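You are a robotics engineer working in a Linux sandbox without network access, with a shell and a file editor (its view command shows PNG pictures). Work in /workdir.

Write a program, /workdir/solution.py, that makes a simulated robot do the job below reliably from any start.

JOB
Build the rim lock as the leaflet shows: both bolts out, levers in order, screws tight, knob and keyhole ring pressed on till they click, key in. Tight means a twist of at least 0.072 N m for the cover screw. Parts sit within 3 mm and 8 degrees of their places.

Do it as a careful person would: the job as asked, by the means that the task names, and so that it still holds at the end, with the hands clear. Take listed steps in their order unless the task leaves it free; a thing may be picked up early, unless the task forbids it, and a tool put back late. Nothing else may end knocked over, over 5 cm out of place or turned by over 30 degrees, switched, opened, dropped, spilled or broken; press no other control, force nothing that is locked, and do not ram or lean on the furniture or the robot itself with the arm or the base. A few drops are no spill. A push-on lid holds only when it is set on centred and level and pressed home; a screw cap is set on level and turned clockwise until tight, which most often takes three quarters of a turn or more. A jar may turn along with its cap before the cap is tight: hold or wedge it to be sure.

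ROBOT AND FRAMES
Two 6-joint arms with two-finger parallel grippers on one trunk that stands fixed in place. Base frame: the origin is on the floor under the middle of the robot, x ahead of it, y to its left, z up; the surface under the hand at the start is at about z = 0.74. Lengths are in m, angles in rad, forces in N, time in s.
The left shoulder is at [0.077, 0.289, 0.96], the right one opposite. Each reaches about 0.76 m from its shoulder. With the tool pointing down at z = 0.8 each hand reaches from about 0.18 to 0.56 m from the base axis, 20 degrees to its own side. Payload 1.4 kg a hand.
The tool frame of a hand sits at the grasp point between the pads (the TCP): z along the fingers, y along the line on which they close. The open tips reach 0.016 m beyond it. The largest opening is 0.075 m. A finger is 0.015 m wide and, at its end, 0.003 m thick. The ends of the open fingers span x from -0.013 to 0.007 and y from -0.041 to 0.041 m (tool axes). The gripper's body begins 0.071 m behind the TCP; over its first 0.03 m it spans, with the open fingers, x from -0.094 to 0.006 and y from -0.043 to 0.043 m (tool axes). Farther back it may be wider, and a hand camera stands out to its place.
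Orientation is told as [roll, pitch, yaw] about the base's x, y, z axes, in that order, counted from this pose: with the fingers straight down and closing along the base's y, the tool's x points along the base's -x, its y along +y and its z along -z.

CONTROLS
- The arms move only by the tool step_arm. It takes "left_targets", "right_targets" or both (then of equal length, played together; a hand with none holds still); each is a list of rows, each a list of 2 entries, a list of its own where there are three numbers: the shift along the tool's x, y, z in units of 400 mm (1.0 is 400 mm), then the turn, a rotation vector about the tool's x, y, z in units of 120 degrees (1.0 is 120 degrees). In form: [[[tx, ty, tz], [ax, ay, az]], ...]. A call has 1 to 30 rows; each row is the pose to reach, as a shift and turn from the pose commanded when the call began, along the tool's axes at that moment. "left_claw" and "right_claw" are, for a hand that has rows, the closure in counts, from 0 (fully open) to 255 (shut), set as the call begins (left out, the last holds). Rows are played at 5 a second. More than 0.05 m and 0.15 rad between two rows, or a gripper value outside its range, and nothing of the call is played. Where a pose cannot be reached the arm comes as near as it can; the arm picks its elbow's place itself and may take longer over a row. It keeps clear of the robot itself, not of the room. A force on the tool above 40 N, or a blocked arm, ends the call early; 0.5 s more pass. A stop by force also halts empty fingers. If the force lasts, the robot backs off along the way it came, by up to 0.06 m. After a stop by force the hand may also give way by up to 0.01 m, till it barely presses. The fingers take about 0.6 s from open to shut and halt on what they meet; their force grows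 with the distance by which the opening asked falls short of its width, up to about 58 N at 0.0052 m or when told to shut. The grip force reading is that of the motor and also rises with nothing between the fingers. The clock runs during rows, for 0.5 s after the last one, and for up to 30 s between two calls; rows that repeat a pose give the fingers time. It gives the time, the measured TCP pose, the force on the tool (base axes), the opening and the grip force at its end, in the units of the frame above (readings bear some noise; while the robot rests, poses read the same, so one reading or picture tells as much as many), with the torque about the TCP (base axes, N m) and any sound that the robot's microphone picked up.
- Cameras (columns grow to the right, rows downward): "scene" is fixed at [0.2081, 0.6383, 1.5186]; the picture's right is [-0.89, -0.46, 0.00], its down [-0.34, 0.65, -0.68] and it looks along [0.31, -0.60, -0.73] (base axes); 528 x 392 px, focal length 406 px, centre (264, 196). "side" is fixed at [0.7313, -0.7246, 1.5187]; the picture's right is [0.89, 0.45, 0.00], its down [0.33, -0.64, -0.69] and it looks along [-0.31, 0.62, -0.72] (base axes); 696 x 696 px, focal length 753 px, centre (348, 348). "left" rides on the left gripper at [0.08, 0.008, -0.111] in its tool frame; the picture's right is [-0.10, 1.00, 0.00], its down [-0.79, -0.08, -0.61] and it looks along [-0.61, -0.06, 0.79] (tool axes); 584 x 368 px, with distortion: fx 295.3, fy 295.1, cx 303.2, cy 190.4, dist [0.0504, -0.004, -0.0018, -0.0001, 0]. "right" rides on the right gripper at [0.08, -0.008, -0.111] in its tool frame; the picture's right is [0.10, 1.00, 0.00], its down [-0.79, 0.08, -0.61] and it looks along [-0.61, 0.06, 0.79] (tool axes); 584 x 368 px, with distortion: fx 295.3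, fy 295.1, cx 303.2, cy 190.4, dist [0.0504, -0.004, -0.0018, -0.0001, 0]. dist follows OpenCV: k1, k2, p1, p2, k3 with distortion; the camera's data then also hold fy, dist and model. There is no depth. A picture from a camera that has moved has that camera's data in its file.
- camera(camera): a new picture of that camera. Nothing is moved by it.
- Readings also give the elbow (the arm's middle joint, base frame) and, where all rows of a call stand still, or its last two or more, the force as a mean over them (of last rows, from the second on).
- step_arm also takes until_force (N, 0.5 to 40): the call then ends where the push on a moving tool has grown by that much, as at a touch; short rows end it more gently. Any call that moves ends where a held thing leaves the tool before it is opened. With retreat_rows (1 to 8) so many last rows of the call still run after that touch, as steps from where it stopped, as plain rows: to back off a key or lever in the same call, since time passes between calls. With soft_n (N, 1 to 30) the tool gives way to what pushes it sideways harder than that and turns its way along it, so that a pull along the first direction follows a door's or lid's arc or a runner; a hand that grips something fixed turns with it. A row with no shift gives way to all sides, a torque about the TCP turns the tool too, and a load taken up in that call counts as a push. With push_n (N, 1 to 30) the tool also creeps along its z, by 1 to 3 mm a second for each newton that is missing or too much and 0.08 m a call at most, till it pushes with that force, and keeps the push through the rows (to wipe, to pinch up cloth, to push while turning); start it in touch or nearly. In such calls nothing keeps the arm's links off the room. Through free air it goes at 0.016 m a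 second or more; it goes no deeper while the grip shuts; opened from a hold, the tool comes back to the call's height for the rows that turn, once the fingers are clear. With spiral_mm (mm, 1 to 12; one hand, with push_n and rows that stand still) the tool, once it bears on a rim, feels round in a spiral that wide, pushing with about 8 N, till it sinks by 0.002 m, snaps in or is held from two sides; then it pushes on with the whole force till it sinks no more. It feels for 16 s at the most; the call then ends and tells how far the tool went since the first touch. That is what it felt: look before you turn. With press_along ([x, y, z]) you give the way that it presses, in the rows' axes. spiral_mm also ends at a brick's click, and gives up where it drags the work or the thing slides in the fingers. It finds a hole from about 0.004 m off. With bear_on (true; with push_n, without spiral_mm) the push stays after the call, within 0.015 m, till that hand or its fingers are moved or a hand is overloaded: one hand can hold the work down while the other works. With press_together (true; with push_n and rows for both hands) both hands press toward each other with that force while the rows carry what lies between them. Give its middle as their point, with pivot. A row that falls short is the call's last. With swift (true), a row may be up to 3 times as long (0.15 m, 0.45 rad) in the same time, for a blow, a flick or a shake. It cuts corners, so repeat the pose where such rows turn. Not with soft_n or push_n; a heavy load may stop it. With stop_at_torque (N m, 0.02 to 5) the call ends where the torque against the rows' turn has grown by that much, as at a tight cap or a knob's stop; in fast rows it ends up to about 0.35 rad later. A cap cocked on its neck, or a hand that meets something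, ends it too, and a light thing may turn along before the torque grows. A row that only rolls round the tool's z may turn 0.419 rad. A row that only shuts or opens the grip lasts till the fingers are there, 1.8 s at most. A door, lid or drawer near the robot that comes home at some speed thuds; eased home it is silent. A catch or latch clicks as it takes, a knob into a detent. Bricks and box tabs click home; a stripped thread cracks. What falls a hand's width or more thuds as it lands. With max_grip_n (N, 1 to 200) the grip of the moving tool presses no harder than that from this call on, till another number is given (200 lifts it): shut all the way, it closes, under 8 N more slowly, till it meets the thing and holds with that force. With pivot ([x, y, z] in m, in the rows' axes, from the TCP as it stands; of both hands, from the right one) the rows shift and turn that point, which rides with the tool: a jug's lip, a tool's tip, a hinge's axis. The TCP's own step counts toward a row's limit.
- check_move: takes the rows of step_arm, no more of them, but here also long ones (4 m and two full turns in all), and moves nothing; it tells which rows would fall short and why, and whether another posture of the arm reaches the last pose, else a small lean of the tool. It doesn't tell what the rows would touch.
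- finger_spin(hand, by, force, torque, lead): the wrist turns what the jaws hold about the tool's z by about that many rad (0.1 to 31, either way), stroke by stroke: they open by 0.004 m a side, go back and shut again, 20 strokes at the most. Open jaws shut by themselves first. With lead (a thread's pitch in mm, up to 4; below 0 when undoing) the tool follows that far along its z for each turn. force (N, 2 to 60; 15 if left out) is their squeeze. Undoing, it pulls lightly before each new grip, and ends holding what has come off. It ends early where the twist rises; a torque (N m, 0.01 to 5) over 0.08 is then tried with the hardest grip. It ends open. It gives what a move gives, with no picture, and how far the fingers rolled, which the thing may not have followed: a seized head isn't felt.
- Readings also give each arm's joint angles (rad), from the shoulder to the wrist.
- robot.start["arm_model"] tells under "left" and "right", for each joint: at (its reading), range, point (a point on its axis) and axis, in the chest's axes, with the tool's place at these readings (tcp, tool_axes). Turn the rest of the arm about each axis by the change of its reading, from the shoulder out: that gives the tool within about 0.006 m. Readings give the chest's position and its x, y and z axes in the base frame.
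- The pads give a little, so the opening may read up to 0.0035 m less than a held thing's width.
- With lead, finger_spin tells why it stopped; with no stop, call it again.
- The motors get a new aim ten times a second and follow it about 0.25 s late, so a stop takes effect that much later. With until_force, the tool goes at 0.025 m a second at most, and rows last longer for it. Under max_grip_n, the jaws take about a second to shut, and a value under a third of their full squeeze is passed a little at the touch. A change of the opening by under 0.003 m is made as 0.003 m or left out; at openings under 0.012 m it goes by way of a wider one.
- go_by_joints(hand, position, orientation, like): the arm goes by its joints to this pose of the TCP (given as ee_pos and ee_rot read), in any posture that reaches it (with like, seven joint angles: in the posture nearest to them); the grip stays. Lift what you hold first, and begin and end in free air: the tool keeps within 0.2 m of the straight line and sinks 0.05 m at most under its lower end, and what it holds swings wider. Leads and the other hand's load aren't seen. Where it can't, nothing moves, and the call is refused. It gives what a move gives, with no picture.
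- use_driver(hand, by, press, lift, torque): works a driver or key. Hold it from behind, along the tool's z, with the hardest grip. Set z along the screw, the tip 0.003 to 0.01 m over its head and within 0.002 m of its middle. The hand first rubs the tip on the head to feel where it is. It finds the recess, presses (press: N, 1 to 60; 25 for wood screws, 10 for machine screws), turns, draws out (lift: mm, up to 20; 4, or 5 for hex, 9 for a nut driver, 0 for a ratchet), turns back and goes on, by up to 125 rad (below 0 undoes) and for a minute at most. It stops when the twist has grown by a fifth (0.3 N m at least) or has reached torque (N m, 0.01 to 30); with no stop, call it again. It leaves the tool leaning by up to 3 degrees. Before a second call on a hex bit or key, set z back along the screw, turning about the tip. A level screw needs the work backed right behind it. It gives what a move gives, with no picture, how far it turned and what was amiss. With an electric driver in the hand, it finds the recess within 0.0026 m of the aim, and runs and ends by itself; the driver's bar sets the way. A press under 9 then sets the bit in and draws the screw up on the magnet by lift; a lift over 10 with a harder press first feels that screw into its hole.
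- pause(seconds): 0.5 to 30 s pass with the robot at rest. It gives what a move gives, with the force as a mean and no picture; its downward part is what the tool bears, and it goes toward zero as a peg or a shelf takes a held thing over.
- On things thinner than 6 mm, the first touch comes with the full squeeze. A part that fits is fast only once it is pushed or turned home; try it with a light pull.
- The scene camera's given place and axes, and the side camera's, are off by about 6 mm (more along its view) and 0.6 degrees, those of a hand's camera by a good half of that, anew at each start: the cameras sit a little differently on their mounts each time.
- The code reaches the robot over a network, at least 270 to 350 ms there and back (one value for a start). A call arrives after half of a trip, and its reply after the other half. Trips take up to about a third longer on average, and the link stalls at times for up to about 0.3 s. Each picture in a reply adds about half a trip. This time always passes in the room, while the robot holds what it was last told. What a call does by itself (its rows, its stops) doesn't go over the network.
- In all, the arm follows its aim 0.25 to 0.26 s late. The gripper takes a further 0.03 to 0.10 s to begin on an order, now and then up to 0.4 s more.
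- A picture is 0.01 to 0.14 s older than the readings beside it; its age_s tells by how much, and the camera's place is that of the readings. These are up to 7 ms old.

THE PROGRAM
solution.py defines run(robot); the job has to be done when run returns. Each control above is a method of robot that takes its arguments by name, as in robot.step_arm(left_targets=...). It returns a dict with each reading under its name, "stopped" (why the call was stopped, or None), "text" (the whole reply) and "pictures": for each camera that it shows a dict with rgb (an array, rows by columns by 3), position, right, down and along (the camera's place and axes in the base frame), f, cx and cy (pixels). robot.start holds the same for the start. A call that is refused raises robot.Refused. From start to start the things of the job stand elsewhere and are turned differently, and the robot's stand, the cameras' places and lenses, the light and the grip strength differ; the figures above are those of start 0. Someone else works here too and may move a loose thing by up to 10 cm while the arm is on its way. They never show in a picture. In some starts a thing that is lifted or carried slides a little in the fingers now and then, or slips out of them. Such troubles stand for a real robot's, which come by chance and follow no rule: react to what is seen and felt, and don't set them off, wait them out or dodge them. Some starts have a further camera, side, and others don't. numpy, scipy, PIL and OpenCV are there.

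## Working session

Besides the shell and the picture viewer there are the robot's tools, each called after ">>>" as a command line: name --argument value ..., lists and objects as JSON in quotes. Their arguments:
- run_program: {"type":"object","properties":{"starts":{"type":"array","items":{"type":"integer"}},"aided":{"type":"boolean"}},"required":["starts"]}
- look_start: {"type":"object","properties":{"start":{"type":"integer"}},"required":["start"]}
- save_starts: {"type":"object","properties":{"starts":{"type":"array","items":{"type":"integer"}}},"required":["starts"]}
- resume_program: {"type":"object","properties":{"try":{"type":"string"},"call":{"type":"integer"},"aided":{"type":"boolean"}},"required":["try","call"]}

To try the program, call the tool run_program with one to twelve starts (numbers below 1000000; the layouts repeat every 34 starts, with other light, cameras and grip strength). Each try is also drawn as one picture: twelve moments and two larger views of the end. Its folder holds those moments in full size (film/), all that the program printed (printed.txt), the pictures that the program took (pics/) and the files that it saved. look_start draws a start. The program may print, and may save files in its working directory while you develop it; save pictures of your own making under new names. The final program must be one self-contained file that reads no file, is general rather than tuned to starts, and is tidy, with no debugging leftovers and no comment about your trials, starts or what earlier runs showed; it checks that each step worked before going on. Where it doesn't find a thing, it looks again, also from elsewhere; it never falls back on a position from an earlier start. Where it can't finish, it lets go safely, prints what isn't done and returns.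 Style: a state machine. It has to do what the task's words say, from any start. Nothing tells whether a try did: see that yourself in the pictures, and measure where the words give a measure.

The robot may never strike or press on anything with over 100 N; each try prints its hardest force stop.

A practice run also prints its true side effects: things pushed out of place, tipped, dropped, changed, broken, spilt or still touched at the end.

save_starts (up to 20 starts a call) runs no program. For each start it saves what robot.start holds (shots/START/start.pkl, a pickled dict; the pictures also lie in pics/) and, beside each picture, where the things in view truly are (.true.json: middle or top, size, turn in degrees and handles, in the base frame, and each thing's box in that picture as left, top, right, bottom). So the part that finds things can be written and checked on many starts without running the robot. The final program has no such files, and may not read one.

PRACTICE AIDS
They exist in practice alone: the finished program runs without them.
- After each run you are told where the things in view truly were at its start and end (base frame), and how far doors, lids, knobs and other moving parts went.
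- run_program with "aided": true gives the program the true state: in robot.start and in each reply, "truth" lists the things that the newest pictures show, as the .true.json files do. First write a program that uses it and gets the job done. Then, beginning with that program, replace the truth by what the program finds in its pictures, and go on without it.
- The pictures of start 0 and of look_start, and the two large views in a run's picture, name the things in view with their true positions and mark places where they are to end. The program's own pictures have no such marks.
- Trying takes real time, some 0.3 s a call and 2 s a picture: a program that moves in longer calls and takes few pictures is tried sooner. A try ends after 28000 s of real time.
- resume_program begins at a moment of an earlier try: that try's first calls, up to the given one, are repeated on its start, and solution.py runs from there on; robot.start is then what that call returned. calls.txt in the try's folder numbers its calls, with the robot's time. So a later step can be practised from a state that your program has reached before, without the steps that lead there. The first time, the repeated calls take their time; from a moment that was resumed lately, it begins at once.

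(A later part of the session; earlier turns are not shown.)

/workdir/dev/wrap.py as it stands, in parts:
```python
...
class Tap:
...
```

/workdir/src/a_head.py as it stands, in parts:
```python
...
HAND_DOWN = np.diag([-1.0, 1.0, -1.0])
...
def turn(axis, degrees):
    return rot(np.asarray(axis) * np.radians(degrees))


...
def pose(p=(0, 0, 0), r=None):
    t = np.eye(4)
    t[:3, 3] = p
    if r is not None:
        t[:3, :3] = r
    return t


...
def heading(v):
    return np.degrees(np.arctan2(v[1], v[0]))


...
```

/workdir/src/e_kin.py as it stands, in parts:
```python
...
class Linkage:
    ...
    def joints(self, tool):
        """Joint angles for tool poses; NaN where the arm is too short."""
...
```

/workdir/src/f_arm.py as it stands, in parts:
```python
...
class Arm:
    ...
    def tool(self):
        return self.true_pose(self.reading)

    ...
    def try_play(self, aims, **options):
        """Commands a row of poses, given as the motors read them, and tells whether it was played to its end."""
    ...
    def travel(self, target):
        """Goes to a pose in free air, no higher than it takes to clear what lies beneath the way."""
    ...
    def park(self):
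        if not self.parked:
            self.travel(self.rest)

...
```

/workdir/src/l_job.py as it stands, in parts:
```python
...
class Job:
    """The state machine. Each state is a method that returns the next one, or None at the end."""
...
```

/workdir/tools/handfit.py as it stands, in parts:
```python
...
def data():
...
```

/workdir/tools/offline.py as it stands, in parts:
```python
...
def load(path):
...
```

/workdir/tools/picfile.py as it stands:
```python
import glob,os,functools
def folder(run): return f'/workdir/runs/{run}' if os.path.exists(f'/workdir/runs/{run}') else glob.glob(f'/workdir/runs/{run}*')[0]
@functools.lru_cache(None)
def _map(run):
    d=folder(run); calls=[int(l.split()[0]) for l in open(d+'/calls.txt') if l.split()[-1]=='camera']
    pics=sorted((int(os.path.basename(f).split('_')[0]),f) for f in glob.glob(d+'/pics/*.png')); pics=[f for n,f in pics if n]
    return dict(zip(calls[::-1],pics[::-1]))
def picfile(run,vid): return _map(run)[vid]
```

```bash
cd /workdir && awk '$1>=166 && $1<=276' runs/036_start113/log.txt | cut -c1-130 | awk '{$2="";print}' | sed 's/  */ /g'
```

```text
166 track v[166] LEVER score 0.49 moved [0.1 -1.4 0.1][-0.1 -0.0 -0.2]
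168 settled in 2 [-0.2 0.3 0.6][0.2 0.1 -0.2]
169 landed in 3 [0.1 0.5 0.7][0.1 0.1 -0.2]
170 opening left 0.0 -> 26.6 tool went [0.6 -0.5 0.0]
172 track v[172] LEVER score 0.50 moved [-0.2 -0.2 0.2][0.4 0.2 -0.1]
175 track v[175] LEVER score 0.51 moved [-0.2 -0.0 0.3][0.4 0.3 -0.1]
175 == fit red lever (real 1994 s, cpu 216 s)
176 travel left 5.3 s [1.1 1.1 1.7][-0.2 -0.3 -0.0] droop [0.0 0.0 -13.1 4.2 0.0 0.0]
178 track v[178] LEVER score 0.59 moved [-0.2 0.1 0.3][0.3 0.2 -0.2]
178 track v[178] CASE score 0.42 moved [-0.0 -0.3 -0.4][0.1 0.1 -0.2]
180 settled in 2 [0.5 -0.1 -0.1][-0.1 -0.1 0.1]
182 track v[182] LEVER score 0.54 moved [-0.1 0.0 0.4][0.1 0.1 -0.2]
182 track v[182] CASE score 0.41 moved [0.1 -0.5 -0.4][0.0 -0.1 -0.1]
188 sink from [-0.7 0.5 17.2] to [0.6 -1.1 8.1] in 5 False
189 hop [-0.6 1.3 0.0] went [-0.8 0.7 -1.3] at [-0.4 -0.4 6.8]
190 hop [0.6 0.9 0.0] went [-0.0 0.1 1.8] at [-0.4 -0.3 8.7]
191 hop [0.9 0.8 0.0] went [1.0 0.5 0.3] at [0.5 0.2 9.2]
192 hop [-0.8 0.8 0.0] went [-0.3 -0.1 0.2] at [0.1 -0.0 9.6]
193 hop [-0.6 1.0 0.0] went [0.1 0.2 0.2] at [0.4 0.2 9.8]
194 hop [-1.1 0.8 0.0] went [-0.3 0.0 0.6] at [0.1 0.2 10.6]
195 hop [-1.1 0.8 0.0] went [-0.2 0.2 -1.0] at [-0.1 0.4 9.7]
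196 hop [-1.1 0.4 0.0] went [0.0 0.2 0.1] at [0.1 0.6 10.0]
197 hop [-1.6 -0.1 0.0] went [-0.2 0.3 2.0] at [-0.0 0.8 12.0]
198 hop [-1.5 -0.5 0.0] went [-0.5 -0.5 0.1] at [-0.5 0.3 12.2]
199 hop [-1.0 -0.8 0.0] went [-0.7 -0.3 0.8] at [-1.1 0.0 12.9]
200 hop [2.5 -0.0 0.0] went [0.1 -0.1 1.6] at [-1.1 0.0 14.3]
201 hop [2.5 -0.0 0.0] went [0.6 0.1 -1.9] at [-0.7 0.1 12.2]
202 sink from [-0.7 0.1 12.2] to [-0.4 0.4 12.6] in 1 False
203 hop [2.1 -0.4 0.0] went [-0.0 0.1 1.1] at [-0.4 0.6 13.4]
204 hop [2.2 -0.6 0.0] went [1.1 -0.8 0.8] at [0.4 -0.2 14.1]
205 hop [-1.2 -1.3 0.0] went [-0.1 0.3 -3.1] at [0.4 0.1 10.9]
206 sink from [0.4 0.1 10.9] to [0.4 0.3 10.7] in 1 False
207 hop [-1.1 -1.8 0.0] went [-0.7 -0.3 -0.3] at [-0.4 -0.0 10.3]
208 hop [-0.1 -1.7 0.0] went [0.3 -1.1 -0.4] at [0.1 -1.1 9.7]
209 hop [1.7 0.8 0.0] went [0.1 0.0 -0.2] at [0.1 -1.0 9.4]
210 hop [1.6 1.0 0.0] went [0.1 -0.2 -1.0] at [0.2 -1.2 8.4]
210 FEEL red lever False calls 27 [0.2 -1.2 8.4][-0.1 -0.1 -0.0]
213 track v[213] LEVER score 0.56 moved [-0.1 0.2 0.4][-0.3 0.1 0.1]
213 track v[213] CASE score 0.40 moved [0.0 0.1 0.0][0.1 -0.2 -0.2]
215 settled in 2 [0.6 0.8 -1.0][0.1 -0.2 0.3]
217 track v[217] LEVER score 0.54 moved [-0.1 0.0 0.5][-0.5 0.2 0.1]
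217 track v[217] CASE score 0.40 moved [0.3 0.5 -0.1][0.1 -0.1 -0.2]
219 sink from [-0.4 -0.8 19.8] to [0.7 -1.9 18.9] in 1 False
220 hop [-0.7 1.9 0.0] went [-2.6 2.4 -1.7] at [-2.1 0.6 17.0]
222 sink from [-2.1 0.6 17.0] to [-0.4 -1.0 14.0] in 2 False
223 hop [0.4 1.3 0.0] went [-0.2 1.0 0.9] at [-0.8 -0.0 14.9]
224 hop [1.1 0.3 0.0] went [0.7 -0.5 -0.4] at [-0.2 -0.5 14.6]
225 hop [0.7 1.0 0.0] went [1.5 1.1 0.5] at [1.3 0.5 15.1]
226 hop [-1.3 0.2 0.0] went [-0.2 0.3 -0.2] at [1.3 0.8 15.0]
227 hop [-1.3 -0.0 0.0] went [-0.2 -0.2 -0.7] at [1.1 0.6 14.5]
228 hop [-1.3 0.2 0.0] went [-1.8 1.6 1.5] at [-0.7 2.2 15.8]
229 hop [0.4 -1.5 0.0] went [-0.4 -1.7 -1.1] at [-1.0 0.5 14.7]
230 hop [1.0 0.2 0.0] went [0.4 -0.5 0.3] at [-0.8 0.0 14.9]
231 hop [0.8 1.0 0.0] went [1.6 1.1 0.1] at [0.9 1.1 15.1]
232 hop [-0.2 -1.6 0.0] went [-0.1 -0.8 -0.5] at [0.8 0.3 14.4]
233 hop [0.2 -1.1 0.0] went [-0.4 -0.7 -0.7] at [0.4 -0.3 13.7]
234 hop [-0.7 1.3 0.0] went [-0.6 0.4 -0.3] at [-0.2 0.0 13.5]
235 hop [-0.1 1.2 0.0] went [-1.0 1.0 0.7] at [-1.2 1.0 14.1]
236 hop [2.1 -1.4 0.0] went [1.3 -1.0 0.2] at [-0.0 0.0 14.2]
237 hop [1.5 -1.0 0.0] went [1.8 -1.6 -0.0] at [1.7 -1.6 14.2]
238 hop [-2.5 0.3 0.0] went [-1.6 1.6 -0.1] at [0.2 -0.0 14.2]
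239 hop [-1.7 -1.2 0.0] went [-0.9 -0.2 -0.7] at [-0.6 -0.2 13.4]
240 hop [-0.9 -1.0 0.0] went [-0.4 -1.3 -0.7] at [-0.9 -1.5 12.7]
241 hop [0.7 2.4 0.0] went [-0.6 0.9 1.0] at [-1.5 -0.6 13.8]
241 FEEL red lever False calls 23 [-1.5 -0.6 13.8][-0.4 -0.7 -0.1]
244 track v[244] LEVER score 0.53 moved [-0.0 -0.0 0.9][-2.4 0.2 0.1]
244 track v[244] CASE score 0.40 moved [0.5 0.2 -0.2][0.2 -0.3 -0.0]
246 settled in 2 [-1.3 0.8 -2.7][0.3 0.1 0.2]
248 track v[248] LEVER score 0.52 moved [-0.1 -0.1 1.0][-2.6 0.2 0.1]
248 track v[248] CASE score 0.41 moved [0.0 -0.0 0.1][-0.0 -0.1 -0.2]
250 sink from [-0.4 0.3 19.6] to [1.3 -1.3 19.3] in 1 False
251 hop [-1.3 1.3 0.0] went [-1.3 1.0 -1.5] at [-0.1 -0.4 17.9]
252 hop [0.4 0.9 0.0] went [-1.2 1.3 -2.7] at [-1.5 0.9 15.2]
254 sink from [-1.5 0.9 15.2] to [-1.0 -0.7 13.9] in 2 False
255 hop [1.2 1.2 0.0] went [1.4 0.0 0.9] at [0.3 -0.7 14.8]
256 hop [-0.3 1.4 0.0] went [-0.1 1.1 -1.6] at [0.2 0.4 13.3]
257 hop [-0.9 0.4 0.0] went [-1.4 1.0 0.8] at [-1.3 1.4 14.2]
258 hop [2.3 -0.9 0.0] went [3.1 -1.3 0.3] at [1.7 0.2 14.4]
259 hop [-1.7 0.8 0.0] went [-1.6 1.3 -0.6] at [0.3 1.4 14.1]
260 hop [-1.0 -0.9 0.0] went [-0.1 0.2 0.0] at [0.1 1.6 14.0]
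261 hop [-1.1 -1.3 0.0] went [0.4 -0.1 0.4] at [0.7 1.5 14.4]
262 hop [-1.7 -1.2 0.0] went [-3.1 -1.7 -0.5] at [-2.5 -0.2 13.7]
263 hop [1.5 0.5 0.0] went [0.5 -0.5 0.8] at [-2.1 -0.7 14.5]
264 hop [1.1 1.2 0.0] went [-0.2 1.3 -0.7] at [-2.4 0.6 13.7]
265 hop [1.7 -0.1 0.0] went [1.5 -0.4 -0.3] at [-1.1 0.2 13.3]
266 hop [0.8 -2.0 0.0] went [1.3 -1.2 -0.3] at [0.4 -1.0 13.0]
267 hop [0.6 1.2 0.0] went [0.3 0.3 0.4] at [0.6 -0.7 13.5]
268 hop [-1.1 -1.0 0.0] went [-0.1 0.3 -0.3] at [0.6 -0.4 13.0]
269 hop [-1.1 -1.4 0.0] went [-0.3 -0.7 -0.3] at [0.5 -1.1 12.8]
270 hop [-1.2 -0.7 0.0] went [-1.2 -0.5 -0.1] at [-0.7 -1.6 12.7]
271 hop [-0.0 2.3 0.0] went [-0.9 0.6 0.3] at [-1.7 -1.0 13.1]
272 hop [1.2 1.7 0.0] went [-0.1 1.3 0.3] at [-1.9 0.3 13.3]
272 FEEL red lever False calls 23 [-1.9 0.3 13.3][-0.4 -0.7 -0.3]
273 SETBACK fit red lever Setback('the red lever would not go in')
273 == recover red lever (real 2376 s, cpu 220 s)
274 == put_back red lever (real 2379 s, cpu 220 s)
274 == set_down red lever (real 2380 s, cpu 220 s)
275 travel left 5.7 s [2.8 -1.9 2.6][-0.3 0.1 -0.1] droop [-0.5 -1.0 0.0 -5.1 0.8 0.0]
```

```bash
cd /workdir && cat src/e_kin.py tools/mk.py; head -c 1500 runs/036_start113/calls.txt; python3 -c "
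import pickle,glob
d=pickle.load(open('runs/036_start113/snap/0.pkl','rb'))['start']
for k,v in d.items():
    if k.startswith('left'): print(k,v)
"; ls dev
```

```text
# ---------------------------------------------------------------- arm geometry

def spun(axis, angles):
    """Poses that turn about the x, y or z axis (0, 1 or 2) by an array of angles."""
    i, j = (axis + 1) % 3, (axis + 2) % 3
    t = np.tile(np.eye(4), (*np.shape(angles), 1, 1))
    t[..., i, i] = t[..., j, j] = np.cos(angles)
    t[..., j, i] = np.sin(angles)
    t[..., i, j] = -t[..., j, i]
    return t


class Linkage:
    """Kinematics of one arm. At zero the upper arm stands, the forearm is level and the hand hangs."""
    AXES = (2, 1, 1, 1, 0, 2)
    STRETCHED = 0.2 - np.pi / 2

    def __init__(self, model, chest):
        moving = [0, 1, 3, 4, 5, 6]
        at, limits, axes, points = (np.array(model[k])[moving] for k in ("at", "range", "axis", "point"))
        points = (points + chest) * 1000
        tool = pose((np.array(model["tcp"]) + chest) * 1000, Rotation.from_matrix(model["tool_axes"]).as_matrix().T)
        wrist = points[4] + axes[4] * ((points[5] - points[4]) @ axes[4])
        self.base = np.r_[points[0, :2], points[1, 2]]
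        self.lengths = np.linalg.norm(np.diff([self.base, *points[1:4], wrist], axis=0), axis=1)
        self.wrist = apply(inv(tool), wrist)
        offset, upper, fore, drop = self.lengths
        self.links = [pose(self.base), pose(X * offset), pose(Z * upper), pose(X * fore), pose(-Z * drop), pose()]
        self.flange = inv(pose(self.wrist, HAND_DOWN))
        start = self.joints(tool)
        signs = np.sign([frame[:3, k] @ axis for frame, k, axis in zip(self.frames(start), self.AXES, axes)])
        self.limits = np.sort(start[:, None] + signs[:, None] * (limits - at[:, None]))

    def frames(self, joints):
        """The pose of each link, and last that of the tool."""
        frames = [np.eye(4)]
        for link, axis, angle in zip(self.links, self.AXES, np.moveaxis(joints, -1, 0)):
            frames.append(frames[-1] @ link @ spun(axis, angle))
        return frames[1:] + [frames[-1] @ self.flange]

    def tool(self, joints):
        return self.frames(joints)[-1]

    def joints(self, tool):
        """Joint angles for tool poses; NaN where the arm is too short."""
        offset, upper, fore, drop = self.lengths
        x, y, z = np.moveaxis(tool[..., :3, :3] @ self.wrist + tool[..., :3, 3] - self.base, -1, 0)
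        yaw = np.arctan2(y, x)
        m = spun(2, -yaw)[..., :3, :3] @ tool[..., :3, :3] @ HAND_DOWN
        pitch = np.arctan2(m[..., 0, 2], m[..., 2, 2])
        out, up = np.hypot(x, y) - offset + drop * np.sin(pitch), z + drop * np.cos(pitch)
        span = np.hypot(out, up)
        with np.errstate(invalid="ignore"):
            shoulder = np.arctan2(out, up) - np.arccos((upper ** 2 + span ** 2 - fore ** 2) / (2 * upper * span))
            elbow = np.arcsin((upper ** 2 + fore ** 2 - span ** 2) / (2 * upper * fore))
            side = -np.arcsin(m[..., 1, 2])
        return np.stack([yaw, shoulder, elbow, pitch - shoulder - elbow, side,
                         np.arctan2(m[..., 1, 0], m[..., 1, 1])], -1)

    def leeway(self, joints):
        """Degrees left to the nearest joint limit or to the stretched elbow."""
        room = np.minimum(joints - self.limits[:, 0], self.limits[:, 1] - joints)
        room[..., 2] = np.minimum(room[..., 2], (joints[..., 2] - self.STRETCHED) / 2)
        return np.degrees(np.nan_to_num(room.min(-1), nan=-1.0))
#!/usr/bin/env python3
"""mk.py [--resume RUN CALL] [--stop EXPR] [--state NAME] [--extra FILE] [--final]: builds solution.py"""
import argparse,glob,pickle,zlib,base64,cv2,os
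from picfile import picfile
p=argparse.ArgumentParser(); p.add_argument('--resume',nargs=2); p.add_argument('--stop',default='False'); p.add_argument('--state'); p.add_argument('--extra'); p.add_argument('--final',action='store_true'); a=p.parse_args()
s=''.join(open(f).read() for f in sorted(glob.glob('/workdir/src/*.py')))
if not a.final:
    s=s.replace('\ndef run(robot):','\ndef final_run(robot):')+open('/workdir/dev/wrap.py').read(); blob=None
    if a.resume:
        run=a.resume[0]; d=pickle.load(open('/workdir/runs/%s/snap/%s.pkl'%tuple(a.resume),'rb'))
        if d['clutter'] is True: d['clutter']=__import__('oldclutter').upgrade(pickle.load(open(f'/workdir/runs/{run}/clutter.pkl','rb')))
        for recs in d.get('refs',{}).values():
            for r in recs:
                r['origin']=r['origin'] or run
                r['jpg']=cv2.imencode('.jpg',cv2.imread(picfile(r['origin'],r['vid']))[:,:,::-1].copy(),[cv2.IMWRITE_JPEG_QUALITY,95,cv2.IMWRITE_JPEG_SAMPLING_FACTOR,cv2.IMWRITE_JPEG_SAMPLING_FACTOR_444])[1]
        blob=base64.b85encode(zlib.compress(pickle.dumps(d)))
    s+='RESUME = %r\nSTART_STATE = %r\nSTOP = lambda job, state: %s\n'%(blob,a.state,a.stop)
    if a.extra: s+=open(a.extra).read()
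compile(s,'solution.py','exec'); open('/workdir/solution.py','w').write(s); print(len(s))
1 1.7 s step_arm
2 2.8 s go_by_joints
3 6.0 s step_arm
4 7.3 s step_arm
5 8.3 s go_by_joints
6 11.0 s step_arm
7 13.0 s pause
8 13.3 s camera
9 17.4 s step_arm
10 18.8 s pause
11 19.1 s camera
12 24.2 s step_arm
13 25.6 s pause
14 25.9 s camera
15 28.4 s step_arm
16 29.7 s pause
17 30.1 s camera
18 33.1 s step_arm
19 34.5 s pause
20 34.8 s camera
21 40.5 s step_arm
22 45.8 s step_arm
23 47.1 s pause
24 47.5 s camera
25 51.4 s step_arm
26 52.7 s pause
27 53.0 s camera
28 55.5 s step_arm
29 56.9 s pause
30 57.2 s camera
31 60.5 s step_arm
32 61.8 s pause
33 62.1 s camera
34 67.7 s step_arm
35 73.0 s step_arm
36 75.0 s pause
37 75.3 s camera
38 81.8 s step_arm
39 83.2 s pause
40 83.5 s camera
41 86.8 s step_arm
42 88.2 s pause
43 88.5 s camera
44 90.9 s step_arm
45 92.3 s pause
46 92.6 s camera
47 97.0 s step_arm
48 101.1 s step_arm
49 102.4 s pause
50 102.7 s camera
51 107.1 s step_arm
52 111.1 s step_arm
53 112.5 s pause
54 112.8 s camera
55 115.5 s step_arm
56 116.8 s pause
57 117.1 s camera
58 120.7 s step_arm
59 122.1 s pause
60 122.5 s camera
61 130.1 s step_arm
62 131.4 s pause
63 131.7 s camera
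64 155.8 s step_arm
65 161.2 s step_arm
66 162.6 s pause
67 162.9 s camera
68 169.7 s step_arm
69 171.0 s pause
70 171.4 s camera
71 177.0 s step_arm
72 178.3 s pause
73 178.7 s camera
74 185.0 s step_arm
75 186.4 s pause
76 186.7 s camera
77 191.9 s step_arm
78 193.3 s pause
79 193.7 s camera
80 200.3 s step_arm
81 205.0 s step_arm
82 206.3 s pause
83 206.7 s camera
84 215.0 s stleft_ee_pos [0.301, 0.3996, 0.964]
left_ee_rot [0.005, -0.003, 0.0]
left_wrist_force [-0.1, 0.8, -0.1]
left_ft_torque [0.0, 0.02, -0.01]
left_opening 0.0751
left_finger_force 0.1
left_joint angles [-0.333, 0.11, 0.0, 1.773, 1.253, 1.574, -0.333]
left_elbow [0.1061, 0.316, 1.222]
cases.pkl
kin0.py
leaflets.pkl
params0.py
survey.py
wrap.py
x1.py
x2.py
x3.py
x4.py
x5.py
x6.py
x7.py
```

```bash
cd /workdir && cp -r src bak/src_1615 && cat > dev/x8.py <<'EOF'

def run(robot):
    tap = _TAP[0] = Tap(robot); Tap.Refused = robot.Refused
    job = _JOB[0] = Job(tap); rng = np.random.default_rng(0); data = []
    for arm in job.bench.arms: arm.park()
    for arm in job.bench.arms:
        s = arm.sign
        for k, (p, tilt, roll) in enumerate([((500, s * 20, 850), 30, 0), ((400, s * 200, 850), 0, 90), ((330, 0, 850), 10, -40)]):
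            out = heading(np.array(p) - arm.linkage.base)
            T = pose(p, turn(Z, out) @ turn(Y, -tilt) @ HAND_DOWN @ turn(Z, roll))
            arm.travel(T); q0 = arm.linkage.joints(arm.aim); q = q0.copy()
            for n in range(36):
                size = (0.004, 0.008, 0.016)[n % 3]
                step = rng.normal(size=6) * size - 0.3 * (q - q0); rows = (1, 1, 1, 4, 4, 4)[n % 6]
                aims = arm.linkage.tool(np.linspace(q, q + step, rows + 1)[1:]); q = q + step
                arm.try_play(list(aims))
                r = arm.reply; data.append((arm.side, k, rows, q.copy(), np.array(r[arm.side + '_joint angles']), r[arm.side + '_ee_pos'], r[arm.side + '_ee_rot'], r[arm.side + '_wrist_force'], r['time'], arm.linkage.joints(pose(np.array(r[arm.side + '_ee_pos']) * 1000, Rotation.from_euler('xyz', r[arm.side + '_ee_rot']).as_matrix() @ HAND_DOWN))))
                if n % 9 == 8:
                    r = tap.pause(seconds=1.5); data.append((arm.side, k, 0, q.copy(), np.array(r[arm.side + '_joint angles']), r[arm.side + '_ee_pos'], r[arm.side + '_ee_rot'], r[arm.side + '_wrist_force'], r['time'], arm.linkage.joints(pose(np.array(r[arm.side + '_ee_pos']) * 1000, Rotation.from_euler('xyz', r[arm.side + '_ee_rot']).as_matrix() @ HAND_DOWN))))
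        arm.park()
    pickle.dump(data, open('fric.pkl', 'wb'))
EOF
python3 tools/mk.py --extra dev/x8.py; (timeout 400 top -b -d 20 -n 20 -c -w 200 | grep -A12 "^top" > /tmp/top.txt &)
```

```text
144857
```

>>> run_program --starts '[113,102]'

```text
start 113: the program ran to its end; ended at 421 s after 257 calls; force stops 0; side effects: none; picture: runs/037_start113/film.png
truly, at the start (base frame, m): brass deadbolt middle [0.282, 0.068, 0.749], turned 103.0 degrees; red lock lever middle [0.57, 0.043, 0.755], turned -87.0 degrees; yellow lock lever middle [0.397, 0.033, 0.755], turned -87.0 degrees; green lock lever middle [0.628, 0.046, 0.755], turned -87.0 degrees; blue lock lever middle [0.512, 0.04, 0.755], turned -87.0 degrees; white lock lever middle [0.454, 0.036, 0.755], turned -87.0 degrees; bevelled brass bolt middle [0.302, -0.399, 0.748], turned 106.0 degrees; latch spring middle [0.323, -0.16, 0.746], turned 66.0 degrees; brass follower middle [0.321, -0.273, 0.749], turned 15.0 degrees; black lock cover middle [0.567, -0.381, 0.761], turned -93.0 degrees; square spindle middle [0.445, 0.199, 0.771], turned -84.0 degrees; brass knob rose middle [0.717, 0.212, 0.744], turned 21.0 degrees; long bit key middle [0.606, -0.264, 0.743], turned -90.0 degrees; cover screw middle [0.632, 0.177, 0.744], turned 57.0 degrees; cover screw middle [0.385, 0.204, 0.743], turned 152.0 degrees; white china knob middle [0.331, 0.191, 0.764], turned -61.0 degrees
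truly, at the end (base frame, m): brass deadbolt middle [0.282, 0.068, 0.749], turned 103.0 degrees; red lock lever middle [0.57, 0.043, 0.755], turned -87.0 degrees; yellow lock lever middle [0.397, 0.033, 0.755], turned -87.0 degrees; green lock lever middle [0.628, 0.046, 0.755], turned -87.0 degrees; blue lock lever middle [0.512, 0.04, 0.755], turned -87.0 degrees; white lock lever middle [0.454, 0.036, 0.755], turned -87.0 degrees; bevelled brass bolt middle [0.302, -0.399, 0.748], turned 106.0 degrees; latch spring middle [0.323, -0.16, 0.746], turned 66.0 degrees; brass follower middle [0.321, -0.273, 0.749], turned 15.0 degrees; black lock cover middle [0.567, -0.381, 0.761], turned -93.0 degrees; square spindle middle [0.445, 0.199, 0.771], turned -84.0 degrees; brass knob rose middle [0.717, 0.212, 0.744], turned 21.0 degrees; long bit key middle [0.606, -0.264, 0.743], turned -90.0 degrees; cover screw middle [0.632, 0.177, 0.744], turned 57.0 degrees; cover screw middle [0.385, 0.204, 0.743], turned 152.0 degrees; white china knob middle [0.331, 0.191, 0.764], turned -61.0 degrees

start 102: the program ran to its end; ended at 422 s after 257 calls; force stops 0; side effects: none; picture: runs/037_start102/film.png
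truly, at the start (base frame, m): brass deadbolt middle [0.624, -0.116, 0.749], turned -144.0 degrees; red lock lever middle [0.497, 0.041, 0.755], turned -92.0 degrees; yellow lock lever middle [0.324, 0.048, 0.755], turned -92.0 degrees; green lock lever middle [0.555, 0.039, 0.755], turned -92.0 degrees; blue lock lever middle [0.44, 0.043, 0.755], turned -92.0 degrees; white lock lever middle [0.382, 0.046, 0.755], turned -92.0 degrees; bevelled brass bolt middle [0.292, -0.218, 0.748], turned -72.0 degrees; latch spring middle [0.378, -0.342, 0.746], turned 1.0 degrees; brass follower middle [0.33, -0.427, 0.749], turned -38.0 degrees; black lock cover middle [0.51, -0.391, 0.761], turned -26.0 degrees; square spindle middle [0.667, 0.173, 0.771], turned -72.0 degrees; brass knob rose middle [0.629, 0.359, 0.744], turned -6.0 degrees; long bit key middle [0.508, 0.262, 0.743], turned -180.0 degrees; cover screw middle [0.283, 0.326, 0.744], turned 142.0 degrees; cover screw middle [0.345, -0.135, 0.743], turned 165.0 degrees; white china knob middle [0.519, 0.356, 0.764], turned -110.0 degrees
truly, at the end (base frame, m): brass deadbolt middle [0.624, -0.116, 0.749], turned -144.0 degrees; red lock lever middle [0.497, 0.041, 0.755], turned -92.0 degrees; yellow lock lever middle [0.324, 0.048, 0.755], turned -92.0 degrees; green lock lever middle [0.555, 0.039, 0.755], turned -92.0 degrees; blue lock lever middle [0.44, 0.043, 0.755], turned -92.0 degrees; white lock lever middle [0.382, 0.046, 0.755], turned -92.0 degrees; bevelled brass bolt middle [0.292, -0.218, 0.748], turned -72.0 degrees; latch spring middle [0.378, -0.342, 0.746], turned 1.0 degrees; brass follower middle [0.33, -0.427, 0.749], turned -38.0 degrees; black lock cover middle [0.51, -0.391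, 0.761], turned -26.0 degrees; square spindle middle [0.667, 0.173, 0.771], turned -72.0 degrees; brass knob rose middle [0.629, 0.359, 0.744], turned -6.0 degrees; long bit key middle [0.508, 0.262, 0.743], turned -180.0 degrees; cover screw middle [0.283, 0.326, 0.744], turned 142.0 degrees; cover screw middle [0.345, -0.135, 0.743], turned 165.0 degrees; white china knob middle [0.519, 0.356, 0.764], turned -110.0 degrees
```

```bash
cd /workdir; cat /tmp/top.txt | cut -c1-160 | head -60; python3 -c "import matplotlib; print(matplotlib.__version__)"
```

```text
top - 16:14:12 up 11:13,  0 users,  load average: 0.00, 0.00, 0.00
Tasks: 78 total, 1 running, 77 sleep, 0 d-sleep, 0 stopped, 0 zombie
%Cpu(s):  2.4 us,  2.4 sy,  0.0 ni, 92.7 id,  2.4 wa,  0.0 hi,  0.0 si,  0.0 st 
MiB Mem :   3984.7 total,   3589.6 free,    384.5 used,    237.3 buff/cache     
MiB Swap:      0.0 total,      0.0 free,      0.0 used.   3600.2 avail Mem 

  PID USER      PR  NI    VIRT    RES    SHR S  %CPU  %MEM     TIME+ COMMAND
    1 root      10 -10   68320  15352   9956 S   5.0   0.4   2:54.56 /process_api --firecracker-init --addr 0.0.0.0:2024 --max-ws-buffer-size 32768 --block-loca
  443 root      20   0    1400   1052    940 S   5.0   0.0   0:04.08 line_io_tools/binary_backend --uid 1000 --gid 1000 --startup-timeout 60 --env {"AWS_CA_BUND
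    2 root      20   0       0      0      0 S   0.0   0.0   0:00.01 [kthreadd]
    3 root      20   0       0      0      0 S   0.0   0.0   0:00.00 [pool_workqueue_release]
    4 root       0 -20       0      0      0 I   0.0   0.0   0:00.00 [kworker/R-rcu_gp]
    5 root       0 -20       0      0      0 I   0.0   0.0   0:00.00 [kworker/R-sync_wq]
--
top - 16:14:32 up 11:13,  0 users,  load average: 0.00, 0.00, 0.00
Tasks: 78 total, 1 running, 77 sleep, 0 d-sleep, 0 stopped, 0 zombie
%Cpu(s):  0.2 us,  0.2 sy,  0.0 ni, 99.6 id,  0.0 wa,  0.0 hi,  0.0 si,  0.0 st 
MiB Mem :   3984.7 total,   3614.9 free,    359.1 used,    237.2 buff/cache     
MiB Swap:      0.0 total,      0.0 free,      0.0 used.   3625.7 avail Mem 

  PID USER      PR  NI    VIRT    RES    SHR S  %CPU  %MEM     TIME+ COMMAND
    1 root      10 -10   67240  14456   9956 S   0.2   0.4   2:54.60 /process_api --firecracker-init --addr 0.0.0.0:2024 --max-ws-buffer-size 32768 --block-loca
10892 root      20   0       0      0      0 I   0.1   0.0   0:32.45 [kdamond.0]
   15 root      20   0       0      0      0 I   0.0   0.0   0:08.79 [rcu_preempt]
17429 root      20   0       0      0      0 I   0.0   0.0   0:00.03 [kworker/u8:0-events_unbound]
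    2 root      20   0       0      0      0 S   0.0   0.0   0:00.01 [kthreadd]
--
top - 16:14:52 up 11:13,  0 users,  load average: 0.00, 0.00, 0.00
Tasks: 78 total, 1 running, 77 sleep, 0 d-sleep, 0 stopped, 0 zombie
%Cpu(s):  0.1 us,  0.2 sy,  0.0 ni, 99.6 id,  0.0 wa,  0.0 hi,  0.0 si,  0.0 st 
MiB Mem :   3984.7 total,   3628.5 free,    357.8 used,    225.0 buff/cache     
MiB Swap:      0.0 total,      0.0 free,      0.0 used.   3626.9 avail Mem 

  PID USER      PR  NI    VIRT    RES    SHR S  %CPU  %MEM     TIME+ COMMAND
    1 root      10 -10   67240  14456   9956 S   0.2   0.4   2:54.64 /process_api --firecracker-init --addr 0.0.0.0:2024 --max-ws-buffer-size 32768 --block-loca
10892 root      20   0       0      0      0 I   0.1   0.0   0:32.48 [kdamond.0]
    2 root      20   0       0      0      0 S   0.0   0.0   0:00.01 [kthreadd]
    3 root      20   0       0      0      0 S   0.0   0.0   0:00.00 [pool_workqueue_release]
    4 root       0 -20       0      0      0 I   0.0   0.0   0:00.00 [kworker/R-rcu_gp]
--
top - 16:15:12 up 11:14,  0 users,  load average: 0.00, 0.00, 0.00
Tasks: 78 total, 2 running, 76 sleep, 0 d-sleep, 0 stopped, 0 zombie
%Cpu(s):  0.2 us,  0.2 sy,  0.0 ni, 99.5 id,  0.0 wa,  0.0 hi,  0.0 si,  0.0 st 
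MiB Mem :   3984.7 total,   3628.5 free,    357.8 used,    225.0 buff/cache     
MiB Swap:      0.0 total,      0.0 free,      0.0 used.   3626.9 avail Mem 

  PID USER      PR  NI    VIRT    RES    SHR S  %CPU  %MEM     TIME+ COMMAND
    1 root      10 -10   67236  14452   9956 S   0.1   0.4   2:54.67 /process_api --firecracker-init --addr 0.0.0.0:2024 --max-ws-buffer-size 32768 --block-loca
10892 root      20   0       0      0      0 I   0.1   0.0   0:32.51 [kdamond.0]
   41 root      20   0       0      0      0 S   0.0   0.0   0:02.24 [kcompactd0]
    2 root      20   0       0      0      0 S   0.0   0.0   0:00.01 [kthreadd]
    3 root      20   0       0      0      0 S   0.0   0.0   0:00.00 [pool_workqueue_release]
--
top - 16:15:32 up 11:14,  0 users,  load average: 0.19, 0.05, 0.01
Tasks: 87 total, 1 running, 86 sleep, 0 d-sleep, 0 stopped, 0 zombie
%Cpu(s):  9.3 us,  1.2 sy,  0.0 ni, 89.3 id,  0.2 wa,  0.0 hi,  0.0 si,  0.0 st 
MiB Mem :   3984.7 total,   3306.7 free,    594.3 used,    310.5 buff/cache     Traceback (most recent call last):
  File "<string>", line 1, in <module>
    import matplotlib; print(matplotlib.__version__)
    ^^^^^^^^^^^^^^^^^
ModuleNotFoundError: No module named 'matplotlib'
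```

```bash
cd /workdir && cat > /tmp/f.py <<'EOF'
import pickle,numpy as np
np.set_printoptions(precision=1,suppress=True,linewidth=200)
d=pickle.load(open('runs/037_start113/fric.pkl','rb'))
prev=None
for side,k,rows,aim,ja,pos,rot,F,t,q in d[:40]:
    if prev is not None: print(rows,'daim',np.array2string((aim-prev[0])*1e3,formatter={'float':lambda x:'%5.1f'%x}),'dq',np.array2string((q-prev[1])*1e3,formatter={'float':lambda x:'%5.1f'%x}),'res',np.array2string((aim-q)*1e3,formatter={'float':lambda x:'%5.1f'%x}))
    prev=aim,q
EOF
python3 /tmp/f.py
```

```text
1 daim [ 10.3   7.7  -6.4 -10.2  -4.3  -0.1] dq [ 10.3   9.5  -8.1  -6.4  -6.1   1.4] res [  0.6   2.9   2.1  -3.0  -1.4  -1.9]
1 daim [-40.4  -5.7 -18.8  -8.8  -6.8  -5.5] dq [-35.4  -1.4  -8.5 -17.0  -8.9  -6.5] res [ -4.4  -1.4  -8.2   5.3   0.7  -0.9]
4 daim [ 10.5   3.7   6.3  11.0   1.3   2.6] dq [  5.1  -0.5   5.9   5.6   3.0  -0.1] res [  1.1   2.8  -7.8  10.7  -0.9   1.8]
4 daim [ 13.0  -0.8  -1.0  -5.1  -0.1   2.2] dq [ 11.0   0.6  -4.3   3.7  -0.4   2.6] res [  3.1   1.4  -4.5   1.9  -0.6   1.4]
4 daim [-14.3  -4.7   2.7  12.5   7.0   5.5] dq [ -8.6  -0.1  -2.7  16.8   3.3   3.9] res [ -2.7  -3.2   0.9  -2.4   3.1   3.0]
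1 daim [  3.5  -0.4   7.6   6.0  -3.5   4.2] dq [  2.7   0.6   5.9   2.4  -0.9   8.9] res [ -1.9  -4.2   2.5   1.2   0.5  -1.7]
1 daim [ 15.8   6.5   4.3  -4.3  14.2  12.6] dq [  8.2   0.3   9.9  -7.1  14.9  10.3] res [  5.8   1.9  -3.1   4.1  -0.2   0.6]
1 daim [ 29.2  19.3   6.6 -19.8  -1.8   3.6] dq [ 34.2  17.7   0.6 -14.4  -4.7   0.7] res [  0.7   3.6   2.8  -1.3   2.7   3.5]
0 daim [  0.0   0.0   0.0   0.0   0.0   0.0] dq [ -1.2  -2.1   3.1  -3.0   2.6   1.0] res [  1.9   5.7  -0.3   1.6   0.1   2.5]
4 daim [-13.6  -5.9   0.6   8.3  -5.9 -10.6] dq [ -8.6   0.6  -0.4  11.6  -9.4  -5.5] res [ -3.1  -0.9   0.7  -1.8   3.6  -2.7]
4 daim [ -7.8 -15.1  12.6  -1.0   3.2  -6.9] dq [ -7.6 -12.5  14.5  -3.9   4.0  -9.1] res [ -3.3  -3.5  -1.2   1.2   2.9  -0.5]
4 daim [ 23.3  19.9   5.1 -32.0   0.5   8.2] dq [ 18.1  11.7   5.0 -31.8  -0.4   5.9] res [  1.9   4.7  -1.2   1.0   3.8   1.9]
1 daim [ -5.0  -9.7   0.7   7.6  -3.2  -1.5] dq [ -1.1  -4.5   4.2   1.3   1.0   1.8] res [ -2.0  -0.5  -4.6   7.3  -0.4  -1.4]
1 daim [ -7.1  11.7  -5.3   5.5  -2.6 -13.5] dq [ -7.7   3.4  -3.7   9.3  -0.2  -7.1] res [ -1.4   7.8  -6.3   3.5  -2.8  -7.8]
1 daim [-25.8   2.3   4.1  29.7 -10.9  26.3] dq [-26.9   4.4  -2.3  32.5 -10.1  16.1] res [ -0.3   5.7   0.1   0.7  -3.6   2.4]
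4 daim [  1.2  -2.2  -8.2  -2.9   5.5  -4.5] dq [  0.4   4.4 -10.8   3.5   3.4  -1.3] res [  0.6  -1.0   2.8  -5.7  -1.5  -0.8]
4 daim [  3.3 -12.5 -14.7 -10.3   6.9   0.7] dq [  1.6  -7.9  -6.5 -17.6   3.0  -0.1] res [  2.2  -5.6  -5.4   1.6   2.3  -0.0]
4 daim [ -1.6 -21.3  14.4 -16.5 -10.6   2.5] dq [ -1.4 -22.6  11.9 -15.5  -5.1   1.7] res [  2.1  -4.3  -2.9   0.6  -3.2   0.7]
0 daim [  0.0   0.0   0.0   0.0   0.0   0.0] dq [  0.2   0.5   0.0  -0.5  -0.1  -0.2] res [  1.9  -4.8  -3.0   1.1  -3.1   0.9]
1 daim [ -7.5   3.8  -6.2   9.4   3.7  -7.4] dq [ -2.3   0.5  -5.6   8.2  -1.0  -1.4] res [ -3.3  -1.4  -3.6   2.3   1.5  -5.1]
1 daim [  9.3  -4.9   9.3  11.9   9.6   3.3] dq [  5.7  -3.7  11.9   8.2  12.3  -2.1] res [  0.3  -2.7  -6.1   6.1  -1.1   0.3]
1 daim [ 13.6  16.1  -3.6 -20.3  -2.2 -19.3] dq [ 10.7   6.6 -11.3 -11.1   0.3 -13.7] res [  3.2   6.9   1.6  -3.0  -3.6  -5.3]
4 daim [ -8.8  -1.2  -6.0   4.5  -3.5  -0.1] dq [ -3.5   2.3  -2.5   4.2  -7.8  -4.7] res [ -2.1   3.4  -1.9  -2.7   0.7  -0.7]
4 daim [  2.4   8.7  -2.0  15.6  12.9   8.0] dq [  0.9   8.1  -3.1  11.0  12.0   5.4] res [ -0.6   4.0  -0.8   1.9   1.6   2.0]
4 daim [-39.0  15.2   4.1   9.4   3.8   2.6] dq [-38.6  12.9   5.3   5.8   6.4   5.0] res [ -1.1   6.2  -2.0   5.4  -1.0  -0.5]
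1 daim [ 11.8 -10.5 -10.2  -0.7  -6.5  -0.0] dq [  7.3  -0.6  -8.5   6.0  -5.1  -2.1] res [  3.4  -3.7  -3.7  -1.2  -2.5   1.6]
1 daim [  4.7  -5.2  -6.3  -4.1  -1.4 -16.2] dq [  3.2  -0.8 -10.1  -0.2  -1.2 -15.1] res [  4.9  -8.1   0.1  -5.1  -2.7   0.5]
1 daim [ 10.4  -6.0 -16.6 -37.2   7.3  -4.2] dq [ 11.0  -6.3 -20.0 -36.7   4.3  -0.7] res [  4.3  -7.8   3.5  -5.6   0.3  -3.0]
0 daim [  0.0   0.0   0.0   0.0   0.0   0.0] dq [  0.0   0.1  -1.0   0.9  -0.5  -0.8] res [  4.3  -7.9   4.5  -6.5   0.8  -2.2]
4 daim [  0.3  -3.5  14.6  12.2  -2.8  -4.1] dq [  2.1  -6.9  15.2   5.7  -0.1  -3.6] res [  2.5  -4.4   4.0  -0.1  -1.8  -2.8]
4 daim [ 15.5   5.9  11.5   9.1   5.1   6.0] dq [ 19.0   0.5   9.9  11.6   1.2   1.6] res [ -1.0   1.0   5.6  -2.6   2.1   1.6]
4 daim [  7.5  -5.7 -24.1  22.4 -34.8  -2.6] dq [  5.6  -0.0 -13.9  17.1 -28.3  -0.5] res [  1.0  -4.7  -4.6   2.7  -4.4  -0.5]
1 daim [ -5.4  -5.7   9.2  -1.6   4.9   4.1] dq [ -5.2  -2.5   1.9   1.5   3.1   1.9] res [  0.8  -7.9   2.6  -0.3  -2.7   1.7]
1 daim [ -6.8  11.3   6.8  -4.1 -10.4  -9.7] dq [ -2.8   0.0   7.3  -3.3  -7.1  -3.6] res [ -3.1   3.4   2.1  -1.2  -6.0  -4.3]
1 daim [ 16.5  -4.0  -2.6  27.2 -12.2  -5.7] dq [ 12.6  -0.6   2.1  25.1 -23.8 -11.2] res [  0.8  -0.0  -2.6   1.0   5.6   1.2]
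4 daim [ -7.7   0.3   0.1  -9.7   5.5   8.3] dq [ -4.6   1.6  -6.8  -2.1   7.6   4.9] res [ -2.4  -1.3   4.2  -6.6   3.6   4.5]
4 daim [  2.9  -5.9   4.0 -14.7   6.5  13.9] dq [ -1.6  -1.6   6.0 -16.8  14.6  15.4] res [  2.1  -5.6   2.3  -4.4  -4.5   3.1]
4 daim [ -2.2  36.6 -11.1   9.4   5.2   7.8] dq [  0.7  24.6  -6.4   5.6   0.9   9.1] res [ -0.9   6.5  -2.4  -0.7  -0.1   1.8]
0 daim [  0.0   0.0   0.0   0.0   0.0   0.0] dq [  0.8   0.3  -1.3   1.0  -2.4  -0.7] res [ -1.6   6.2  -1.1  -1.7   2.2   2.5]
```

```bash
cd /workdir && grep -A9 "16:1[789]" /tmp/top.txt | cut -c1-190 | grep -v "^Tasks\|Swap\|^$\|PID" | head -24; cat > /tmp/f.py <<'EOF'
import pickle,numpy as np
np.set_printoptions(precision=1,suppress=True,linewidth=200)
d=pickle.load(open('runs/037_start113/fric.pkl','rb'))
A=np.array([x[3] for x in d[:120]]); J=np.array([x[4] for x in d[:120]])[:,[0,1,3,4,5,6]]; Q=np.array([x[9] for x in d[:120]])
sg=np.sign([np.corrcoef(Q[:,j],J[:,j])[0,1] for j in range(6)]); J=J*sg; off=np.median(Q-J,0); J+=off
print(sg,off, 'pose-vs-joints sd', (Q-J)[:40].std(0)*1e3,(Q-J)[40:80].std(0)*1e3, (Q-J)[:40].mean(0)*1e3,(Q-J)[40:80].mean(0)*1e3)
f=lambda v:np.array2string(v*1e3,formatter={'float':lambda x:'%5.1f'%x})
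for i in range(1,40): print(d[i][2],'daim',f(A[i]-A[i-1]),'dq',f(J[i]-J[i-1]),'res',f(A[i]-J[i]))
EOF
python3 /tmp/f.py
```

```text
top - 16:17:12 up 11:16,  0 users,  load average: 0.03, 0.03, 0.00
%Cpu(s):  0.5 us,  0.5 sy,  0.0 ni, 99.0 id,  0.0 wa,  0.0 hi,  0.1 si,  0.0 st 
MiB Mem :   3984.7 total,   3309.0 free,    594.3 used,    308.1 buff/cache     
    1 root      10 -10   69556  16196   9956 S   0.3   0.4   2:55.12 /process_api --firecracker-init --addr 0.0.0.0:2024 --max-ws-buffer-size 32768 --block-local-connections --log-vsock-port
--
top - 16:17:32 up 11:16,  0 users,  load average: 0.02, 0.03, 0.00
%Cpu(s):  1.1 us,  0.3 sy,  0.0 ni, 98.5 id,  0.0 wa,  0.0 hi,  0.0 si,  0.0 st 
MiB Mem :   3984.7 total,   3309.0 free,    594.1 used,    308.3 buff/cache     
--
top - 16:17:52 up 11:16,  0 users,  load average: 0.02, 0.02, 0.00
%Cpu(s):  0.5 us,  0.4 sy,  0.0 ni, 99.0 id,  0.0 wa,  0.0 hi,  0.0 si,  0.0 st 
MiB Mem :   3984.7 total,   3309.0 free,    596.7 used,    305.8 buff/cache     
    1 root      10 -10   69528  16192   9956 S   0.4   0.4   2:55.26 /process_api --firecracker-init --addr 0.0.0.0:2024 --max-ws-buffer-size 32768 --block-local-connections --log-vsock-port
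--
top - 16:18:12 up 11:17,  0 users,  load average: 0.01, 0.02, 0.00
%Cpu(s):  0.5 us,  0.3 sy,  0.0 ni, 99.2 id,  0.0 wa,  0.0 hi,  0.0 si,  0.0 st 
MiB Mem :   3984.7 total,   3309.0 free,    596.5 used,    306.0 buff/cache     
[ 1.  1.  1.  1. -1. -1.] [ 0.   0.  -1.8 -1.3  1.6 -0. ] pose-vs-joints sd [0.7 0.9 1.4 1.1 1.1 0.9] [0.6 0.8 1.3 1.2 0.8 0.7] [ 0.1  0.1 -0.3  0.4  0.2  0.2] [ 0.2 -0.4  0.7 -0.5  0.  -0.1]
1 daim [ 10.3   7.7  -6.4 -10.2  -4.3  -0.1] dq [ 11.0   8.0  -5.0  -7.0  -5.0   1.0] res [ -0.4   4.6  -1.0  -1.1  -1.0  -1.2]
1 daim [-40.4  -5.7 -18.8  -8.8  -6.8  -5.5] dq [-37.0   0.0 -12.0 -16.0 -11.0  -6.0] res [ -3.8  -1.0  -7.7   6.1   3.3  -0.7]
4 daim [ 10.5   3.7   6.3  11.0   1.3   2.6] dq [  5.0   0.0   5.0   7.0   4.0   0.0] res [  1.7   2.7  -6.5  10.2   0.6   1.9]
4 daim [ 13.0  -0.8  -1.0  -5.1  -0.1   2.2] dq [ 11.0   0.0  -4.0   4.0   2.0   3.0] res [  3.7   1.8  -3.5   1.0  -1.5   1.1]
4 daim [-14.3  -4.7   2.7  12.5   7.0   5.5] dq [ -9.0   0.0  -1.0  16.0   3.0   5.0] res [ -1.6  -2.8   0.1  -2.5   2.6   1.6]
1 daim [  3.5  -0.4   7.6   6.0  -3.5   4.2] dq [  4.0   0.0   5.0   1.0  -2.0   7.0] res [ -2.1  -3.3   2.7   2.5   1.0  -1.2]
1 daim [ 15.8   6.5   4.3  -4.3  14.2  12.6] dq [  8.0   0.0  12.0  -7.0  14.0  11.0] res [  5.7   3.2  -5.0   5.3   1.2   0.4]
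1 daim [ 29.2  19.3   6.6 -19.8  -1.8   3.6] dq [ 33.0  18.0   2.0 -15.0  -3.0   1.0] res [  1.9   4.5  -0.4   0.5   2.5   3.0]
0 daim [  0.0   0.0   0.0   0.0   0.0   0.0] dq [  0.0   0.0   0.0   0.0   2.0   0.0] res [  1.9   4.5  -0.4   0.5   0.5   3.0]
4 daim [-13.6  -5.9   0.6   8.3  -5.9 -10.6] dq [ -8.0   0.0   0.0   8.0  -9.0  -5.0] res [ -3.7  -1.5   0.2   0.7   3.5  -2.6]
4 daim [ -7.8 -15.1  12.6  -1.0   3.2  -6.9] dq [ -9.0 -13.0  14.0  -1.0   5.0  -9.0] res [ -2.5  -3.6  -1.2   0.8   1.8  -0.5]
4 daim [ 23.3  19.9   5.1 -32.0   0.5   8.2] dq [ 19.0  11.0   7.0 -33.0  -2.0   6.0] res [  1.8   5.4  -3.1   1.8   4.2   1.7]
1 daim [ -5.0  -9.7   0.7   7.6  -3.2  -1.5] dq [ -2.0  -2.0   0.0   3.0   2.0   1.0] res [ -1.2  -2.3  -2.5   6.4  -0.9  -0.7]
1 daim [ -7.1  11.7  -5.3   5.5  -2.6 -13.5] dq [ -7.0   2.0  -2.0   9.0  -2.0  -7.0] res [ -1.3   7.4  -5.7   2.9  -1.5  -7.2]
1 daim [-25.8   2.3   4.1  29.7 -10.9  26.3] dq [-27.0   5.0  -2.0  33.0  -8.0  16.0] res [ -0.1   4.7   0.3  -0.4  -4.4   3.1]
4 daim [  1.2  -2.2  -8.2  -2.9   5.5  -4.5] dq [  1.0   4.0  -8.0   0.0   3.0  -2.0] res [  0.1  -1.5   0.2  -3.3  -1.9   0.6]
4 daim [  3.3 -12.5 -14.7 -10.3   6.9   0.7] dq [  2.0  -7.0  -9.0 -16.0   0.0   0.0] res [  1.4  -7.0  -5.6   2.4   5.0   1.3]
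4 daim [ -1.6 -21.3  14.4 -16.5 -10.6   2.5] dq [ -2.0 -23.0  12.0 -17.0  -3.0   4.0] res [  1.8  -5.3  -3.2   2.9  -2.7  -0.2]
0 daim [  0.0   0.0   0.0   0.0   0.0   0.0] dq [  0.0   0.0   0.0   0.0   0.0   0.0] res [  1.8  -5.3  -3.2   2.9  -2.7  -0.2]
1 daim [ -7.5   3.8  -6.2   9.4   3.7  -7.4] dq [ -3.0   0.0  -5.0  10.0   0.0  -4.0] res [ -2.7  -1.4  -4.4   2.3   1.0  -3.6]
1 daim [  9.3  -4.9   9.3  11.9   9.6   3.3] dq [  7.0  -3.0  12.0   9.0  12.0  -1.0] res [ -0.4  -3.3  -7.0   5.2  -1.4   0.7]
1 daim [ 13.6  16.1  -3.6 -20.3  -2.2 -19.3] dq [ 10.0   7.0 -12.0 -11.0   0.0 -14.0] res [  3.2   5.8   1.3  -4.1  -3.6  -4.6]
4 daim [ -8.8  -1.2  -6.0   4.5  -3.5  -0.1] dq [ -3.0   1.0  -4.0   2.0  -9.0  -6.0] res [ -2.6   3.6  -0.7  -1.6   1.9   1.3]
4 daim [  2.4   8.7  -2.0  15.6  12.9   8.0] dq [  0.0   7.0   0.0  11.0  14.0   7.0] res [ -0.2   5.3  -2.7   3.1   0.8   2.3]
4 daim [-39.0  15.2   4.1   9.4   3.8   2.6] dq [-39.0  14.0   2.0   7.0   5.0   6.0] res [ -0.3   6.5  -0.6   5.4  -0.4  -1.1]
1 daim [ 11.8 -10.5 -10.2  -0.7  -6.5  -0.0] dq [  9.0   0.0  -7.0   5.0  -5.0  -4.0] res [  2.5  -4.0  -3.8  -0.2  -2.0   2.9]
1 daim [  4.7  -5.2  -6.3  -4.1  -1.4 -16.2] dq [  2.0  -2.0 -10.0   0.0  -2.0 -14.0] res [  5.2  -7.2  -0.1  -4.3  -1.4   0.6]
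1 daim [ 10.4  -6.0 -16.6 -37.2   7.3  -4.2] dq [ 12.0  -5.0 -20.0 -35.0   6.0  -1.0] res [  3.6  -8.2   3.3  -6.5  -0.1  -2.6]
0 daim [  0.0   0.0   0.0   0.0   0.0   0.0] dq [ -2.0  -2.0   0.0   0.0   0.0   0.0] res [  5.6  -6.2   3.3  -6.5  -0.1  -2.6]
4 daim [  0.3  -3.5  14.6  12.2  -2.8  -4.1] dq [  4.0  -5.0  13.0   7.0  -2.0  -4.0] res [  1.9  -4.7   5.0  -1.3  -0.9  -2.7]
4 daim [ 15.5   5.9  11.5   9.1   5.1   6.0] dq [ 19.0   0.0  12.0   9.0   2.0   2.0] res [ -1.5   1.2   4.5  -1.2   2.2   1.3]
4 daim [  7.5  -5.7 -24.1  22.4 -34.8  -2.6] dq [  5.0  -2.0 -14.0  17.0 -28.0   0.0] res [  1.0  -2.5  -5.6   4.2  -4.6  -1.3]
1 daim [ -5.4  -5.7   9.2  -1.6   4.9   4.1] dq [ -5.0   0.0   0.0   4.0   3.0   2.0] res [  0.6  -8.2   3.6  -1.3  -2.7   0.8]
1 daim [ -6.8  11.3   6.8  -4.1 -10.4  -9.7] dq [ -4.0  -1.0   9.0  -4.0  -8.0  -6.0] res [ -2.1   4.1   1.4  -1.4  -5.1  -2.9]
1 daim [ 16.5  -4.0  -2.6  27.2 -12.2  -5.7] dq [ 13.0   1.0  -2.0  26.0 -21.0  -8.0] res [  1.3  -0.9   0.8  -0.2   3.7  -0.6]
4 daim [ -7.7   0.3   0.1  -9.7   5.5   8.3] dq [ -4.0   0.0  -2.0  -3.0   7.0   5.0] res [ -2.4  -0.6   2.9  -6.9   2.2   2.7]
4 daim [  2.9  -5.9   4.0 -14.7   6.5  13.9] dq [ -2.0  -1.0   7.0 -19.0  12.0  12.0] res [  2.5  -5.5  -0.1  -2.5  -3.3   4.7]
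4 daim [ -2.2  36.6 -11.1   9.4   5.2   7.8] dq [  0.0  26.0  -9.0   7.0   2.0  10.0] res [  0.3   5.1  -2.2  -0.2  -0.1   2.4]
0 daim [  0.0   0.0   0.0   0.0   0.0   0.0] dq [  0.0  -2.0   0.0   0.0   0.0   0.0] res [  0.3   7.1  -2.2  -0.2  -0.1   2.4]
```

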